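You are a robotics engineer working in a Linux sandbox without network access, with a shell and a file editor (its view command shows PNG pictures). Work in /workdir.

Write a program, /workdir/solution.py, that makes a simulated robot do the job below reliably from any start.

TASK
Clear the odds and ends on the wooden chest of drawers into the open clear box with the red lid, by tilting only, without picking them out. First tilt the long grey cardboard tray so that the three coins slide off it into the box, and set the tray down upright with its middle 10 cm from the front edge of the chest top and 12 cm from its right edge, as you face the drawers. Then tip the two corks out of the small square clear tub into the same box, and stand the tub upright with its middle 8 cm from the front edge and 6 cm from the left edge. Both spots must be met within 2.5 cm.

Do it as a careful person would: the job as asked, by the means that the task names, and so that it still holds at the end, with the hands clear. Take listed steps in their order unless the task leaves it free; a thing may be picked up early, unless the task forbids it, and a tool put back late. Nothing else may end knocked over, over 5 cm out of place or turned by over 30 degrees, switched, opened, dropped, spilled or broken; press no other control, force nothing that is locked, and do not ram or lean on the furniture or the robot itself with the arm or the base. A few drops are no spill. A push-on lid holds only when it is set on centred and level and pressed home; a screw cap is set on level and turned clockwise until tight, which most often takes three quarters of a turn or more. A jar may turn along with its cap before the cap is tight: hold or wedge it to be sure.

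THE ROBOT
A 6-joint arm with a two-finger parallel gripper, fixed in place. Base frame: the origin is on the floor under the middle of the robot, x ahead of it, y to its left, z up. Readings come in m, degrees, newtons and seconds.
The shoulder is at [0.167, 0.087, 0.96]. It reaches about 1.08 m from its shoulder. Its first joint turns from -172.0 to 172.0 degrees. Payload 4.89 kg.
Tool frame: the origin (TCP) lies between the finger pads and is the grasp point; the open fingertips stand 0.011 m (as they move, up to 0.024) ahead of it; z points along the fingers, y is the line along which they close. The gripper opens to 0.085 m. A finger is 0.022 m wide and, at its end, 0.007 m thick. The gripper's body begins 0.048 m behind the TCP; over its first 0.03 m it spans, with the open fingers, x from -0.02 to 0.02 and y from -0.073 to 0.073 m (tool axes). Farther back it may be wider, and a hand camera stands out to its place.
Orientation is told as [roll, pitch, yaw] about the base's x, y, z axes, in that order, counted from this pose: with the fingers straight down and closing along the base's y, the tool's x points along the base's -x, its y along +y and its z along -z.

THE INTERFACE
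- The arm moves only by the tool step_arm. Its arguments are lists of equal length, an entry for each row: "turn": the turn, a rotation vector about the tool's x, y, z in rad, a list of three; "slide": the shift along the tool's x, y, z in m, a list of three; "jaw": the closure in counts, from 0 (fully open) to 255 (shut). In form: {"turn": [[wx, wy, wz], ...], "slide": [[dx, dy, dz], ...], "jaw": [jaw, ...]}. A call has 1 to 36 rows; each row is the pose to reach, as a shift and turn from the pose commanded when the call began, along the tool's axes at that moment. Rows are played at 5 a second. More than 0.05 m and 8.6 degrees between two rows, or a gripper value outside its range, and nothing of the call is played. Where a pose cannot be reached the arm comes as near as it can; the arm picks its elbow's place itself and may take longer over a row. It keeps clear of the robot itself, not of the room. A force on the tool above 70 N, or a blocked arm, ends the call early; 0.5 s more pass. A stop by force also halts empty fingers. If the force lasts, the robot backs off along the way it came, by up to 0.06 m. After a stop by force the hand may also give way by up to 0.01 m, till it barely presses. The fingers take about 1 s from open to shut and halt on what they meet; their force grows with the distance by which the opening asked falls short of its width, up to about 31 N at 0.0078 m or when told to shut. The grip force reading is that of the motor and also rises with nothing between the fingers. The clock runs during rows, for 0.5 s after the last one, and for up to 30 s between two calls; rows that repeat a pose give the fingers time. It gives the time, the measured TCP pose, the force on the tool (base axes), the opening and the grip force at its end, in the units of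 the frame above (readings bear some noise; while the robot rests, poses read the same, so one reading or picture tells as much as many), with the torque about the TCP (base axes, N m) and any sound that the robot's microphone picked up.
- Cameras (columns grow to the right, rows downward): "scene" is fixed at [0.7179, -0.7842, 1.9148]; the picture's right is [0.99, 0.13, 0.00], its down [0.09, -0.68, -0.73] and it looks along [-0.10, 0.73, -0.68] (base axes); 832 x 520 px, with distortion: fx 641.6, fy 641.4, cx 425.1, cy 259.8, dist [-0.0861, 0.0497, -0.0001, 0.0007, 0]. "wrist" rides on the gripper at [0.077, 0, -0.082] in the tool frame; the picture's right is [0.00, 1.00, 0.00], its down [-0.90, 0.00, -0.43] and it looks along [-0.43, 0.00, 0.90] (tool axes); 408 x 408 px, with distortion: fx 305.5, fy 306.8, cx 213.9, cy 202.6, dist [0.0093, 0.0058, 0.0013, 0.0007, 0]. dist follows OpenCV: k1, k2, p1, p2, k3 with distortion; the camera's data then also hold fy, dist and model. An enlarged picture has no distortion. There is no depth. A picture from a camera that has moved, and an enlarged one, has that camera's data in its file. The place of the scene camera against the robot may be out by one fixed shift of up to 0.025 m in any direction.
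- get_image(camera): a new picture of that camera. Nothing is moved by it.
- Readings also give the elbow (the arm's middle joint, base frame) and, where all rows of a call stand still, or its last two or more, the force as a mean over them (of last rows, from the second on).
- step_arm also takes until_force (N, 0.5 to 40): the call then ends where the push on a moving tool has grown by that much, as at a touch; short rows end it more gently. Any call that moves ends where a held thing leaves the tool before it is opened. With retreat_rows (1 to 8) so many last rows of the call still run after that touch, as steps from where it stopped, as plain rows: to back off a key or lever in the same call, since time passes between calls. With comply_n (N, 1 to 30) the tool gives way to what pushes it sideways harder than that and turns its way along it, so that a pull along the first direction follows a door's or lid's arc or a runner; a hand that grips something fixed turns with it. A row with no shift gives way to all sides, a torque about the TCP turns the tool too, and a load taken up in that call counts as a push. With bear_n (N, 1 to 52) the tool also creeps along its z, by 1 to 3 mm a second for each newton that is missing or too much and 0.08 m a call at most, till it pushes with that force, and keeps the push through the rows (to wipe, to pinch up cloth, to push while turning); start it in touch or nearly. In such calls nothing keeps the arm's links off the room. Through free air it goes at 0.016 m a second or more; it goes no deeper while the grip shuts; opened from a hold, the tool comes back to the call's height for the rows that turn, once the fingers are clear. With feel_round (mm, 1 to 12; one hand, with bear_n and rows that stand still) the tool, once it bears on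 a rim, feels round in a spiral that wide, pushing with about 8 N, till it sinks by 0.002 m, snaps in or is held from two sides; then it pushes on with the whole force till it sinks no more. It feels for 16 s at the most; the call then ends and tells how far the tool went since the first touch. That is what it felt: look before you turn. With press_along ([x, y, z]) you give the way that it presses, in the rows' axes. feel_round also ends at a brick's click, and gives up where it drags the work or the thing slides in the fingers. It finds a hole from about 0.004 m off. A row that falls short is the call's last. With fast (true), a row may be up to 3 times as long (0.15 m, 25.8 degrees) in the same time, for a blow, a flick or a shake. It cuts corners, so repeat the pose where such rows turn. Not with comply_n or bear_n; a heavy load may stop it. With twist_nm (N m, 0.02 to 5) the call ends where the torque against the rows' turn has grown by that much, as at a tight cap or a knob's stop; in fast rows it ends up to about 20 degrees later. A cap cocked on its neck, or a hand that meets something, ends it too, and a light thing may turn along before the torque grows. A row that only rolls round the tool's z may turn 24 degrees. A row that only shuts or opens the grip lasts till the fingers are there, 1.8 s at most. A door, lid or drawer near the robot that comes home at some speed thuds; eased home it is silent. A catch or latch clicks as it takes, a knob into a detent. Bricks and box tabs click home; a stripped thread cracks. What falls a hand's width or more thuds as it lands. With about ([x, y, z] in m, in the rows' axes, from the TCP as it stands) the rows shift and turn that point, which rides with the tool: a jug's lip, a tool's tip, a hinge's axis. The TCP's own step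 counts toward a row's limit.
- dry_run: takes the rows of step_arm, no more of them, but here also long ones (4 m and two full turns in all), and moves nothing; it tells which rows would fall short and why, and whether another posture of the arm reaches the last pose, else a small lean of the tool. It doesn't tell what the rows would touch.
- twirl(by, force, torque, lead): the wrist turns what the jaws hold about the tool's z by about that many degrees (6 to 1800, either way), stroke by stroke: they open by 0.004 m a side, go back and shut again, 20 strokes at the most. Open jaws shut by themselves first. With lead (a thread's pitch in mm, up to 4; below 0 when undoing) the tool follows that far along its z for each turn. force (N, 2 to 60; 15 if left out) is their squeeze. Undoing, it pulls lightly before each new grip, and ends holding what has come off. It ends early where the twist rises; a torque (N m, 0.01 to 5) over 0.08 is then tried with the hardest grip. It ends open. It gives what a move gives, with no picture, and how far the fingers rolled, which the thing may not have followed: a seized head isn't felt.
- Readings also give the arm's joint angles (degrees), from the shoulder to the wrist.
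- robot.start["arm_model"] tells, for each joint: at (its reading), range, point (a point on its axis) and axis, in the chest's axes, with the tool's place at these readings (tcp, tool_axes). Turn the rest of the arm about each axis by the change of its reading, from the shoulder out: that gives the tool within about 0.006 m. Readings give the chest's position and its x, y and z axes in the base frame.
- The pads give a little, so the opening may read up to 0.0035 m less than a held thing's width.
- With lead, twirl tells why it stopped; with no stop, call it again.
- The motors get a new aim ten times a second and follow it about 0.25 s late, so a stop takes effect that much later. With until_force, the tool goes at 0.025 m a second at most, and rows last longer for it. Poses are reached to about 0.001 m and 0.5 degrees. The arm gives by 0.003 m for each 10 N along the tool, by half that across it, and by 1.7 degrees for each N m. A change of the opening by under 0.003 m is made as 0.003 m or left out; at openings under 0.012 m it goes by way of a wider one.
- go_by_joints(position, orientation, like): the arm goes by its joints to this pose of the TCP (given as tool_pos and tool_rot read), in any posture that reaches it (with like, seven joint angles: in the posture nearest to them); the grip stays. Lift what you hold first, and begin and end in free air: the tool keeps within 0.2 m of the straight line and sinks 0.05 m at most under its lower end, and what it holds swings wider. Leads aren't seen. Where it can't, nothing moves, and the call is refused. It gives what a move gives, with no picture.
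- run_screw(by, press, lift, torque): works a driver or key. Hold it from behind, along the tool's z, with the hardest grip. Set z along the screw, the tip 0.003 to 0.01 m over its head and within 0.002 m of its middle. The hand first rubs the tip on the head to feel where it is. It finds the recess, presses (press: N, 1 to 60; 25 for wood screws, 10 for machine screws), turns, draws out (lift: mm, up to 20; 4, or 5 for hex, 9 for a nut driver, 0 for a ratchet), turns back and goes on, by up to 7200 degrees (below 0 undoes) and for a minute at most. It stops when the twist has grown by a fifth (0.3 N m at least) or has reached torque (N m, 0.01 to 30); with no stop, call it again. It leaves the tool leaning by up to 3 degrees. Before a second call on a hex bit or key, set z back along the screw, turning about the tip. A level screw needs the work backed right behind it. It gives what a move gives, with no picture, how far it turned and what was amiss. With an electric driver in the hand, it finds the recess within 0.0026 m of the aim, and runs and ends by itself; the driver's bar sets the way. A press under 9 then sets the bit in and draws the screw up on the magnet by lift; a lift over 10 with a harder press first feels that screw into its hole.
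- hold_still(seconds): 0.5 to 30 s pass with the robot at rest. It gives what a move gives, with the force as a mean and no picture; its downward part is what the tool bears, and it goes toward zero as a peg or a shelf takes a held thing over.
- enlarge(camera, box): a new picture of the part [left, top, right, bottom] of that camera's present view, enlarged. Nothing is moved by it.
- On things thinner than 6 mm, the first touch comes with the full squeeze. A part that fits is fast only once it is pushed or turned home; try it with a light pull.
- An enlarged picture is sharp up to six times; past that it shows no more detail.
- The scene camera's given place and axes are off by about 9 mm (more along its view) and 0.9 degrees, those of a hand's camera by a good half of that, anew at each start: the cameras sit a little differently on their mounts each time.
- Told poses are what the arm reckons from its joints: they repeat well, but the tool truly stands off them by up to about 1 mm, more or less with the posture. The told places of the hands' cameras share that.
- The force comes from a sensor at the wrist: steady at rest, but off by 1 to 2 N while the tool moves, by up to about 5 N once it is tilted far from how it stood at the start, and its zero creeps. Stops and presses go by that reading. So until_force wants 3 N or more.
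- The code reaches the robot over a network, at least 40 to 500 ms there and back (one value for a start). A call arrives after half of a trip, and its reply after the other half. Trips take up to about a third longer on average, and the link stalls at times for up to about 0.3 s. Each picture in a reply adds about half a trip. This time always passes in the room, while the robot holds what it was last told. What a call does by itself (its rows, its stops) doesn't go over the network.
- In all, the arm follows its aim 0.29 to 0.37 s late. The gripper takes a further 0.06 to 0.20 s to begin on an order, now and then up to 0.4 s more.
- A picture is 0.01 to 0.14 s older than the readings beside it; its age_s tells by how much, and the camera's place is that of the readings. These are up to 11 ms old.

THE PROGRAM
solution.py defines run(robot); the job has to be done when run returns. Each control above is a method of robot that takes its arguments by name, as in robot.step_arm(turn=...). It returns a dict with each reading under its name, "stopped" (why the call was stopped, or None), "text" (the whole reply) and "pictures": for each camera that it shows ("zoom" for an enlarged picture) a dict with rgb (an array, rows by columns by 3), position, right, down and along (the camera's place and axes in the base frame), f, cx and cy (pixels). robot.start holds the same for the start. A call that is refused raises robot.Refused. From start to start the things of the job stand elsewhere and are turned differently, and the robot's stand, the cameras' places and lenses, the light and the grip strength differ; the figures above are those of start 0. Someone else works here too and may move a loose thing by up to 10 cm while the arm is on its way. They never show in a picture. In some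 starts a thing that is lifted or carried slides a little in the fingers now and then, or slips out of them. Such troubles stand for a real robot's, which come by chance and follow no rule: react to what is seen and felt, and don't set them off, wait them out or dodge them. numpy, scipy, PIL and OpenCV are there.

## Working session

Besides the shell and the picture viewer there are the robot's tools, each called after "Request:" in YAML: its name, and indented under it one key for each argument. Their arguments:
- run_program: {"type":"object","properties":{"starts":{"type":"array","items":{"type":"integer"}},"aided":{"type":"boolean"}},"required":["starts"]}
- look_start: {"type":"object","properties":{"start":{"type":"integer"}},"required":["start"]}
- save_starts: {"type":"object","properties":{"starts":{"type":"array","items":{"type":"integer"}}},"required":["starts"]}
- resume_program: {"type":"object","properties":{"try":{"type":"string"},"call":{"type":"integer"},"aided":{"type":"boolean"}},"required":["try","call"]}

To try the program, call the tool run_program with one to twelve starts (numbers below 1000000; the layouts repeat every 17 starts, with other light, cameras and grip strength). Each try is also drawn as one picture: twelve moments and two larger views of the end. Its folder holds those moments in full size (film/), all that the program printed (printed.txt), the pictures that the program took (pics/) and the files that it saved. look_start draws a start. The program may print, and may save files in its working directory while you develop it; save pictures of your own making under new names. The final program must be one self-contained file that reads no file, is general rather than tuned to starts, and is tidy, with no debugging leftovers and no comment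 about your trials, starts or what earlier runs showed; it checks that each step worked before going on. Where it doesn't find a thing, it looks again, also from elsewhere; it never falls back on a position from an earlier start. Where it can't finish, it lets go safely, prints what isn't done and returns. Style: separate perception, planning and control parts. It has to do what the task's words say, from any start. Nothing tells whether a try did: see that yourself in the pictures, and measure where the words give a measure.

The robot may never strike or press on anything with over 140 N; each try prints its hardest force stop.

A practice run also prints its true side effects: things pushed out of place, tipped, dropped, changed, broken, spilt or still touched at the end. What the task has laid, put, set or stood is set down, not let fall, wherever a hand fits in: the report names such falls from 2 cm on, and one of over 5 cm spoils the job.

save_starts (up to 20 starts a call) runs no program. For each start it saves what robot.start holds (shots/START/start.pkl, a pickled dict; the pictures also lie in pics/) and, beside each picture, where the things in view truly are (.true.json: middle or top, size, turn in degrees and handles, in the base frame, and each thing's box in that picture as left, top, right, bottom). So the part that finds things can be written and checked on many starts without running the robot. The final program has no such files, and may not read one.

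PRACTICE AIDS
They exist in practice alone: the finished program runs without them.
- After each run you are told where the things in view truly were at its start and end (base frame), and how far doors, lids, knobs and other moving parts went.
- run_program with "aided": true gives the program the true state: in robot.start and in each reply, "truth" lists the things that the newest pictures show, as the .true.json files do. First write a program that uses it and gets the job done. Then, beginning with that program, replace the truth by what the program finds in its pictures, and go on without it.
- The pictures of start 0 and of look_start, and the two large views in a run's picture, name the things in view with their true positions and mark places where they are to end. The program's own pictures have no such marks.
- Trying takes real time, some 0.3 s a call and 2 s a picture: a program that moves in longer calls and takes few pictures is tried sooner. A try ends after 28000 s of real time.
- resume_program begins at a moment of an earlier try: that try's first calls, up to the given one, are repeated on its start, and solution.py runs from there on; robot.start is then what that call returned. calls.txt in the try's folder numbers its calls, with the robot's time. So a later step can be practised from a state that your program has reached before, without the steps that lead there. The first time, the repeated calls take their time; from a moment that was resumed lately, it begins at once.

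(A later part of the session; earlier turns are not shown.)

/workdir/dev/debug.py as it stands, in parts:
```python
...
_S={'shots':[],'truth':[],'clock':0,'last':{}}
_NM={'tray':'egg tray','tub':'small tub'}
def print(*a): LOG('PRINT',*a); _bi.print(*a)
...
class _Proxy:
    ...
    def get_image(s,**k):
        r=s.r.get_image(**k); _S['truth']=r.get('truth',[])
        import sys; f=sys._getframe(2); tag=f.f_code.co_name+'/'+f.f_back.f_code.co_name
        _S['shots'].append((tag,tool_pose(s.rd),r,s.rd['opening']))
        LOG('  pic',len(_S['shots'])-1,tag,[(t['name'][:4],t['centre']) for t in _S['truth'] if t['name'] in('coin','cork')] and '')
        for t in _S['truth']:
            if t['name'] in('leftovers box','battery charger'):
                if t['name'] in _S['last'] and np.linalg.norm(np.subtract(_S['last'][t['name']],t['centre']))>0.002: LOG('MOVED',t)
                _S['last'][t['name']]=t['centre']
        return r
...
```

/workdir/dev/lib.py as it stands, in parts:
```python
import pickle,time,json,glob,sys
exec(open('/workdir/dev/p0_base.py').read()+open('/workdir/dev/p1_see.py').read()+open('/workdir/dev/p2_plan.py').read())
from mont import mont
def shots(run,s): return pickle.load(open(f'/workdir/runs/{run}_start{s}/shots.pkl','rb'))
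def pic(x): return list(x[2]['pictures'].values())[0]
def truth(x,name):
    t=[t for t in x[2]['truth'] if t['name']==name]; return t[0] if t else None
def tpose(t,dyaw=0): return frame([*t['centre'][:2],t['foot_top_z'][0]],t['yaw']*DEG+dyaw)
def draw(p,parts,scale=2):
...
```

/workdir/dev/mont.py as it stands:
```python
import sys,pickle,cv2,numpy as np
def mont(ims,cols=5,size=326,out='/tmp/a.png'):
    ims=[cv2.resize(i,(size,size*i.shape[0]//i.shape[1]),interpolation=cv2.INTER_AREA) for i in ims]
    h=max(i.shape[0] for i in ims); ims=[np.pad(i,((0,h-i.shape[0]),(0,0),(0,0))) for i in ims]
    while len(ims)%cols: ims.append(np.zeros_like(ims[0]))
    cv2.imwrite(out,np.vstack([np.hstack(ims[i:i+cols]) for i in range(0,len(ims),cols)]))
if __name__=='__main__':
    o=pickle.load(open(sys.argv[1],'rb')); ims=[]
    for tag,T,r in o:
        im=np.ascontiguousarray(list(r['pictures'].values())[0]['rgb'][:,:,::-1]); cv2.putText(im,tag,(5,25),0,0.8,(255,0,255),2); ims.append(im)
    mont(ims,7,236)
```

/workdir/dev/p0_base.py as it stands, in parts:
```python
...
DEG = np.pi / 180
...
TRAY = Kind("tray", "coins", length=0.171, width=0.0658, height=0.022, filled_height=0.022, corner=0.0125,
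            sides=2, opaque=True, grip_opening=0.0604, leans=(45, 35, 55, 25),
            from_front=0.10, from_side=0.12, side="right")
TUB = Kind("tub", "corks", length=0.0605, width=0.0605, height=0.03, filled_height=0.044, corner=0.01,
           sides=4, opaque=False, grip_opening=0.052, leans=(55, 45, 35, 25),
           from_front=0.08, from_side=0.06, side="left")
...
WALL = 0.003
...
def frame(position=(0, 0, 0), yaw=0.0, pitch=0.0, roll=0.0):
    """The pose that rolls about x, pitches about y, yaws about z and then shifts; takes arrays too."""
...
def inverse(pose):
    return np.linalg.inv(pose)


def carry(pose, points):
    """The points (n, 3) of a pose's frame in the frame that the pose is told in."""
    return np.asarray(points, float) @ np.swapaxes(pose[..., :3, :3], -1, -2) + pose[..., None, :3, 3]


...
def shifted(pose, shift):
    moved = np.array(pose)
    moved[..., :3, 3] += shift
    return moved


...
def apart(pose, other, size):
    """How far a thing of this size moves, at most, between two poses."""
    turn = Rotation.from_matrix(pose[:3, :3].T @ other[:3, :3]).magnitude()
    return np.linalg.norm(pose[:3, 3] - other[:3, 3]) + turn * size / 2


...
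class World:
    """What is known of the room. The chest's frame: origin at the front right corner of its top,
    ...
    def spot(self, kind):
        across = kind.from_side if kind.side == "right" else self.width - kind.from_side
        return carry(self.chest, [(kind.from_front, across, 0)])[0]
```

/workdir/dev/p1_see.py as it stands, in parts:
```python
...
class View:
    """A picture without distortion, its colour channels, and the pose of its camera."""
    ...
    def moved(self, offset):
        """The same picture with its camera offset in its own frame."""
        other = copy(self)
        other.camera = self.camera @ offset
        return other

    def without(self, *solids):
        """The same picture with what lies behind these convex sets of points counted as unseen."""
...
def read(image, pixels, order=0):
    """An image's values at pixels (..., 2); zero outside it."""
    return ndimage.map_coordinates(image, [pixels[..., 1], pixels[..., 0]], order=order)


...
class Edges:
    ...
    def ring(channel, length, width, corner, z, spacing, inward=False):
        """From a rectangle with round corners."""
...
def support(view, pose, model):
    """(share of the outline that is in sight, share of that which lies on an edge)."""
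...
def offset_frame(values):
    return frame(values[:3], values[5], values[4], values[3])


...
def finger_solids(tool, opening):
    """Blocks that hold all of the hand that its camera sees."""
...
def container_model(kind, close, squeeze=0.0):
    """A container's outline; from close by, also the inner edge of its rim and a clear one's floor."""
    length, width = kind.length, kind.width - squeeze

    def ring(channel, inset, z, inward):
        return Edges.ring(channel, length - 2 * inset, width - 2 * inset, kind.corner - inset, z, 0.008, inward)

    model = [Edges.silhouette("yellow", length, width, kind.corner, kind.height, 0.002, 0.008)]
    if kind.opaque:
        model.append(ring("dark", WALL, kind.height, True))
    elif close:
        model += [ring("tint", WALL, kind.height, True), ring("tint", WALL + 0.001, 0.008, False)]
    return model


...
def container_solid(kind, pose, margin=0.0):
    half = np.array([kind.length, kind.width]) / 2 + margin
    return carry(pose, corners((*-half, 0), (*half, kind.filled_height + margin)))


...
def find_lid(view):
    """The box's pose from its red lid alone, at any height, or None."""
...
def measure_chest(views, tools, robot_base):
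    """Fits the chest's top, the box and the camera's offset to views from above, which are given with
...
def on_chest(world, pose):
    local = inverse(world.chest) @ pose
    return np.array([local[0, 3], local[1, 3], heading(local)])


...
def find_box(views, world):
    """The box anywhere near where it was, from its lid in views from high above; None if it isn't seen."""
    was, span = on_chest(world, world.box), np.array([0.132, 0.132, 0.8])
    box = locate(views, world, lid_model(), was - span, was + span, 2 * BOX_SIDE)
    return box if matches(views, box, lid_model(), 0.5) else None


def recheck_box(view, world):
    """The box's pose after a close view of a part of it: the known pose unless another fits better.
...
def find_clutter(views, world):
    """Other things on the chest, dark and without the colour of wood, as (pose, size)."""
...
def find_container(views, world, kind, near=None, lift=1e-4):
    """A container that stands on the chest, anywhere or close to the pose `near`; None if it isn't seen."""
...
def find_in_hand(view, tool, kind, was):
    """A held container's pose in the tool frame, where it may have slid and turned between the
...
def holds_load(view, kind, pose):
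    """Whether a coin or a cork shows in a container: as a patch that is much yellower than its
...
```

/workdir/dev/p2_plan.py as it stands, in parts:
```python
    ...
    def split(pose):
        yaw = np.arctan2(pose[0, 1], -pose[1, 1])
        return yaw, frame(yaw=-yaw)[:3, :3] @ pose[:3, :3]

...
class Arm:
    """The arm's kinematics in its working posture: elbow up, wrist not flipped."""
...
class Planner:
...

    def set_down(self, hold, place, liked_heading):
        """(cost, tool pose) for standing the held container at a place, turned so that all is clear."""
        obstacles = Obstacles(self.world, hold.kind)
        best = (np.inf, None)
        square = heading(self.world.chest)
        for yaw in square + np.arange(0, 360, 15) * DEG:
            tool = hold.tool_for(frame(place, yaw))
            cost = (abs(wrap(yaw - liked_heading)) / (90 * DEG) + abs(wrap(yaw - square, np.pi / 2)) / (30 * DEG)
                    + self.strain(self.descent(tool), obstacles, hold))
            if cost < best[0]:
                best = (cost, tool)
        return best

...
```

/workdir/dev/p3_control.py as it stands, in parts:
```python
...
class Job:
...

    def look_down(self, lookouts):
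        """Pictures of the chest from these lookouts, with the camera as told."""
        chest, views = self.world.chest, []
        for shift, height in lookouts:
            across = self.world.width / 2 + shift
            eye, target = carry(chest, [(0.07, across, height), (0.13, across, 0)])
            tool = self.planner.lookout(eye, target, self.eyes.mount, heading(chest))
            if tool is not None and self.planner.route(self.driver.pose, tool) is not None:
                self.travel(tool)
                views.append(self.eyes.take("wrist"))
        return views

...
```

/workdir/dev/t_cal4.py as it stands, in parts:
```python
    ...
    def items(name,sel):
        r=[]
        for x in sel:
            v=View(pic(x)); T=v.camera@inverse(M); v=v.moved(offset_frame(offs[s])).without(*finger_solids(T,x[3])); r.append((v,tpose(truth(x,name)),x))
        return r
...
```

```bash
cd /workdir/dev && cat >> lib.py <<'E'
def load(run,s):
    sh,meas,st=pickle.load(open(f'/workdir/runs/{run}_start{s}/shots.pkl','rb'))
    roll,pitch,yaw=np.array(st['tool_rot'])*DEG
    M=inverse(frame(st['tool_pos'],yaw,pitch,roll)@frame(pitch=np.pi))@View(st['pictures']['wrist']).camera
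    w=World(meas[0],meas[1],meas[2],meas[3])
    def view(i,hand=True):
        x=sh[i]; v=View(pic(x)); T=v.camera@inverse(M); v=v.moved(offset_frame(meas[4]))
        return (v.without(*finger_solids(T,x[3])) if hand else v),T
    return sh,w,view
E
cat > v8.py <<'E'
from lib import *
np.set_printoptions(precision=2,suppress=True,linewidth=200)
sh,w,view=load('011',13); vs=[view(i)[0] for i in (17,18)]
w.clutter=find_clutter(vs,w); print([(on_chest(w,p),np.array(z)) for p,z in w.clutter])
m=container_model(TRAY,False); tp=tpose(truth(sh[17],'egg tray'))
print([support(v,tp,m) for v in vs])
ims=[draw(pic(sh[i]),[(v,tp,m)],1.5) for i,v in zip((17,18),vs)]
mont(ims,2,612)
E
python v8.py
```

```text
[(array([0.26, 0.44, 0.04]), array([0.11, 0.09, 0.04]))]
[(np.float64(0.8148148148148148), np.float64(0.6704545454545454)), (np.float64(0.9629629629629629), np.float64(0.6346153846153846))]
```

View /tmp/a.png

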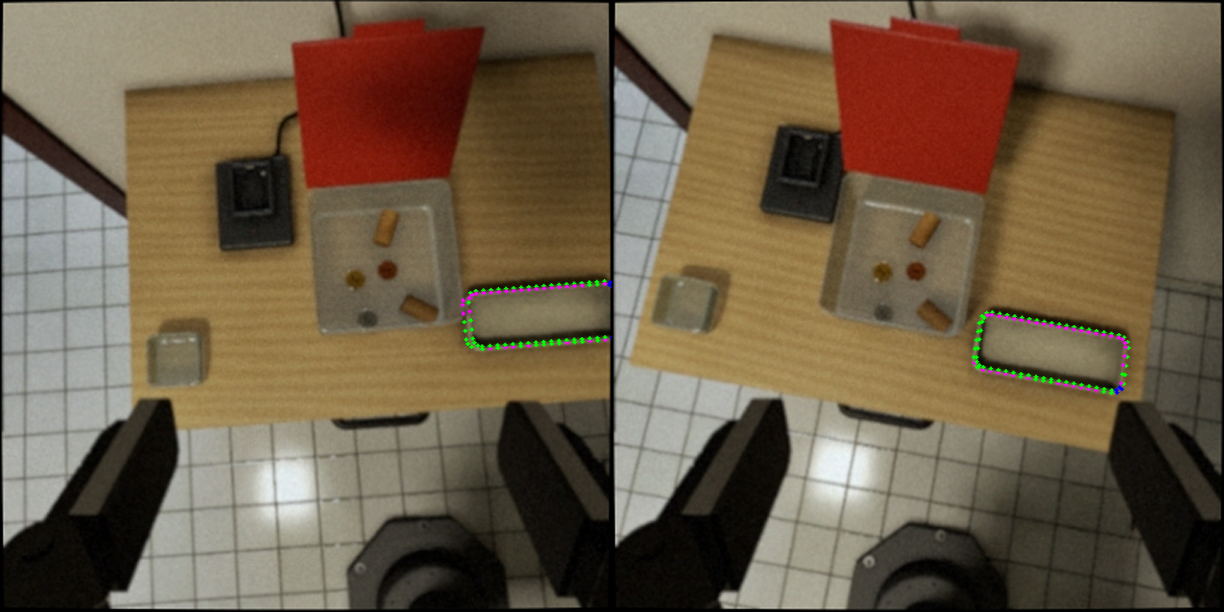

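```bash
cd /workdir/dev && python - <<'E'
s=open('p1_see.py').read()
s=s.replace('''    if kind.opaque:
        model.append(ring("dark", WALL, kind.height, True))
    elif close:''','''    if close and kind.opaque:
        model.append(ring("dark", WALL, kind.height, True))
    elif close:''')
open('p1_see.py','w').write(s)
E
cat > t_replay.py <<'E'
# replays perception on logged (aided) runs with degraded pictures
from lib import *
import lib, multiprocessing as mp
np.set_printoptions(precision=1,suppress=True,linewidth=220)
NM={TRAY:'egg tray',TUB:'small tub'}
def degrade(p,mode,rng):
    im=p['rgb'].astype(np.float32)
    if mode=='blur': im=cv2.GaussianBlur(im,(0,0),1.1)
    if mode=='dark': im=im*0.55+rng.normal(0,2.5,im.shape)
    if mode=='bright': im=im*1.35
    if mode=='warm': im=im*(1.1,1,0.82)
    if mode=='cold': im=im*(0.88,1,1.2)
    if mode=='pale': im=im*0.7+im.mean(2,keepdims=True)*0.3
    if mode=='noise': im=im+rng.normal(0,5,im.shape)
    return {**p,'rgb':np.clip(im,0,255).astype(np.uint8)}
def one(a):
    run,s,mode=a; rng=np.random.default_rng(0); out=[]; worst={}
    def W(k,v,f=max): worst[k]=f(worst.get(k,v),v)
    sh,meas,st=pickle.load(open(f'/workdir/runs/{run}_start{s}/shots.pkl','rb'))
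    roll,pitch,yaw=np.array(st['tool_rot'])*DEG
    M=inverse(frame(st['tool_pos'],yaw,pitch,roll)@frame(pitch=np.pi))@View(st['pictures']['wrist']).camera
    V=[View(degrade(pic(x),mode,rng)) for x in sh]; T=[v.camera@inverse(M) for v in V]
    tb=tpose(truth(sh[1],'leftovers box'),np.pi/2)
    b=find_lid(V[0])
    if b is None or apart(b,tb,.15)>.07: out.append('scenelid')
    r=measure_chest(V[1:3],T[1:3],Arm(st).base)
    if r is None: return f'{run} {s} {mode} CHEST NONE'
    w,off=r; W('chest',max(np.linalg.norm((w.spot(k)-tb[:3,3]-d)) for k,d in((TRAY,(-.07,-.18,0)),(TUB,(-.09,.24,0))))*1e3)
    cal=lambda i:V[i].moved(offset_frame(off)); bey=lambda i:cal(i).without(*finger_solids(T[i],sh[i][3]))
    def stock(i):
        vs=[bey(i),bey(i+1)]; b=find_box(vs,w)
        if b is None or apart(b,tb,.15)>.008: out.append(f'{i} box'); return
        w.things={}; w.clutter=find_clutter(vs,w)
        if len(w.clutter)!=1: out.append(f'{i} clutter{len(w.clutter)}')
        for k in NM:
            p=find_container(vs,w,k); t=tpose(truth(sh[i],NM[k]) or truth(sh[i+1],NM[k]))
            if p is None: out.append(f'{i} {k.name} none'); p=t
            else: W('far',np.linalg.norm((p-t)[:2,3])*1e3); W('farsup',max(support(v,p,container_model(k,False))[1] for v in vs)*100,min)
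            w.things[k]=p
    stock(1); kind=TRAY; full=True; last=''
    for i in range(3,len(sh)):
        tag=sh[i][0]
        if tag.startswith('look_down'):
            if last!='first': stock(i); last='first'
            else: last=''
            continue
        t=truth(sh[i],NM[kind]); c=np.array(t['centre'])
        n=sum(np.linalg.norm(np.subtract(q['centre'],c))<.06 and q['centre'][2]>c[2]-.012 for q in sh[i][2]['truth'] if q['name']==kind.load[:-1])
        if tag.startswith('look_at/'):
            near=min((tpose(t,k*2*np.pi/kind.sides) for k in range(kind.sides)),key=lambda q:-q[:3,0]@T[i][:3,0]); was=inverse(T[i])@near
            p=find_container([bey(i)],w,kind,shifted(near,(.004,-.003,0)),.004)
            if p is None: out.append(f'{i} near none'); p=near
            W('near',apart(p,near,kind.length)*1e3); W('nearsup',support(bey(i),p,container_model(kind,True))[1]*100,min); w.things[kind]=p
            if holds_load(bey(i),kind,p)!=(n>0): out.append(f'{i} load{n}')
            if 'set_down' in tag: kind=TUB
        else:
            h=find_in_hand(cal(i),T[i],kind,was)
            if h is None: out.append(f'{i} hand none'); continue
            was=h; p=T[i]@h; W('hand',np.linalg.norm(carry(p,[(0,0,kind.height/2)])[0]-c)*1e3); W('tilt',abs(np.arccos(min(1,p[2,2]))/DEG-t['tilt']))
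            if holds_load(cal(i),kind,p)!=(n>0): out.append(f'{i} load{n}')
            b=recheck_box(bey(i).without(container_solid(kind,p,.003)),w)
            if b is not w.box: out.append(f'{i} rebox'+('None' if b is None else ''))
    return f'{run} {s} {mode} '+' '.join(f'{k} {v:.0f}' for k,v in worst.items())+(' !! '+', '.join(out) if out else '')
if __name__=='__main__':
    jobs=[(sys.argv[1],s,m) for m in sys.argv[3].split(',') for s in sys.argv[2].split(',')]
    with mp.Pool(2) as pool:
        for r in pool.imap(one,jobs): print(r,flush=True)
E
export OMP_NUM_THREADS=1 OPENBLAS_NUM_THREADS=1; time python t_replay.py 011 3,4,6,9,11,12,13,14,15,16 none; python t_replay.py 011 3,13,16 blur,dark,bright,warm,cold,pale,noise
```

```text
011 3 none chest 2 far 2 farsup 96 near 2 nearsup 77 hand 2 tilt 2
011 4 none chest 2 far 1 farsup 96 near 2 nearsup 76 hand 2 tilt 3
011 6 none chest 2 far 2 farsup 85 near 3 nearsup 69 hand 3 tilt 2
011 9 none chest 2 far 2 farsup 95 near 2 nearsup 65 hand 5 tilt 3
011 11 none chest 3 far 3 farsup 78 near 2 nearsup 88 hand 1 tilt 2
011 12 none chest 3 far 3 farsup 74 near 2 nearsup 83 hand 3 tilt 3
011 13 none chest 4 far 4 farsup 96 near 4 nearsup 70 hand 21 tilt 10 !! 6 hand none, 7 hand none, 8 hand none, 17 tray none, 19 tray none, 21 box
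011 14 none chest 3 far 3 farsup 93 near 1 nearsup 80 hand 2 tilt 2
011 15 none chest 1 far 2 farsup 95 near 2 nearsup 79 hand 5 tilt 3
011 16 none chest 3 far 3 farsup 86 near 2 nearsup 69 hand 2 tilt 2
011 3 blur chest 1 far 6 farsup 65 near 3 nearsup 71 hand 1 tilt 1
011 13 blur chest 5 far 5 farsup 86 near 4 nearsup 67 hand 22 tilt 5 !! 5 hand none, 6 hand none, 17 tray none, 19 tray none, 21 box
011 16 blur chest 3 far 4 farsup 77 near 3 nearsup 63 hand 3 tilt 2 !! 18 tray none
011 3 dark chest 2 far 2 farsup 92 near 2 nearsup 80 hand 1 tilt 1
011 13 dark chest 5 far 4 farsup 70 near 4 nearsup 70 hand 22 tilt 20 !! 5 hand none, 7 hand none, 21 box
011 16 dark chest 3 far 3 farsup 89 near 1 nearsup 71 hand 2 tilt 2
011 3 bright chest 2 far 2 farsup 87 near 2 nearsup 79 hand 2 tilt 2
011 13 bright chest 4 far 5 farsup 93 near 4 nearsup 71 hand 15 tilt 3 !! 5 hand none, 17 tray none, 19 tray none, 21 box
011 16 bright chest 3 far 3 farsup 86 near 2 nearsup 69 hand 2 tilt 3
011 3 warm chest 2 far 2 farsup 96 near 2 nearsup 77 hand 2 tilt 2
011 13 warm chest 4 far 4 farsup 96 near 4 nearsup 73 hand 13 tilt 4 !! 17 tray none, 19 tray none, 21 box
011 16 warm chest 3 far 3 farsup 88 near 2 nearsup 68 hand 2 tilt 3
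011 3 cold chest 2 far 2 farsup 92 near 2 nearsup 76 hand 2 tilt 1
011 13 cold chest 4 far 4 farsup 96 near 4 nearsup 70 hand 14 tilt 4 !! 17 tray none, 19 tray none, 21 box
011 16 cold chest 3 far 4 farsup 86 near 2 nearsup 69 hand 2 tilt 3
011 3 pale chest 2 far 2 farsup 80 near 2 nearsup 68 hand 2 tilt 2 !! 13 load2
011 13 pale chest 4 far 4 farsup 79 near 6 nearsup 19 hand 13 tilt 2 !! 5 hand none, 6 hand none, 7 hand none, 11 near none, 17 tray none, 19 tray none, 21 box
011 16 pale chest 3 far 3 farsup 73 near 2 nearsup 62 hand 2 tilt 2 !! scenelid, 11 load2, 12 load2
011 3 noise chest 2 far 2 farsup 92 near 2 nearsup 81 hand 2 tilt 1
011 13 noise chest 5 far 5 farsup 63 near 4 nearsup 64 hand 13 tilt 4 !! 7 load0, 8 load0, 19 tray none, 21 box
011 16 noise chest 3 far 3 farsup 86 near 1 nearsup 71 hand 2 tilt 2 !! 7 load0, 8 load0
real	1m41.731s
user	3m6.170s
sys	0m9.322s
```

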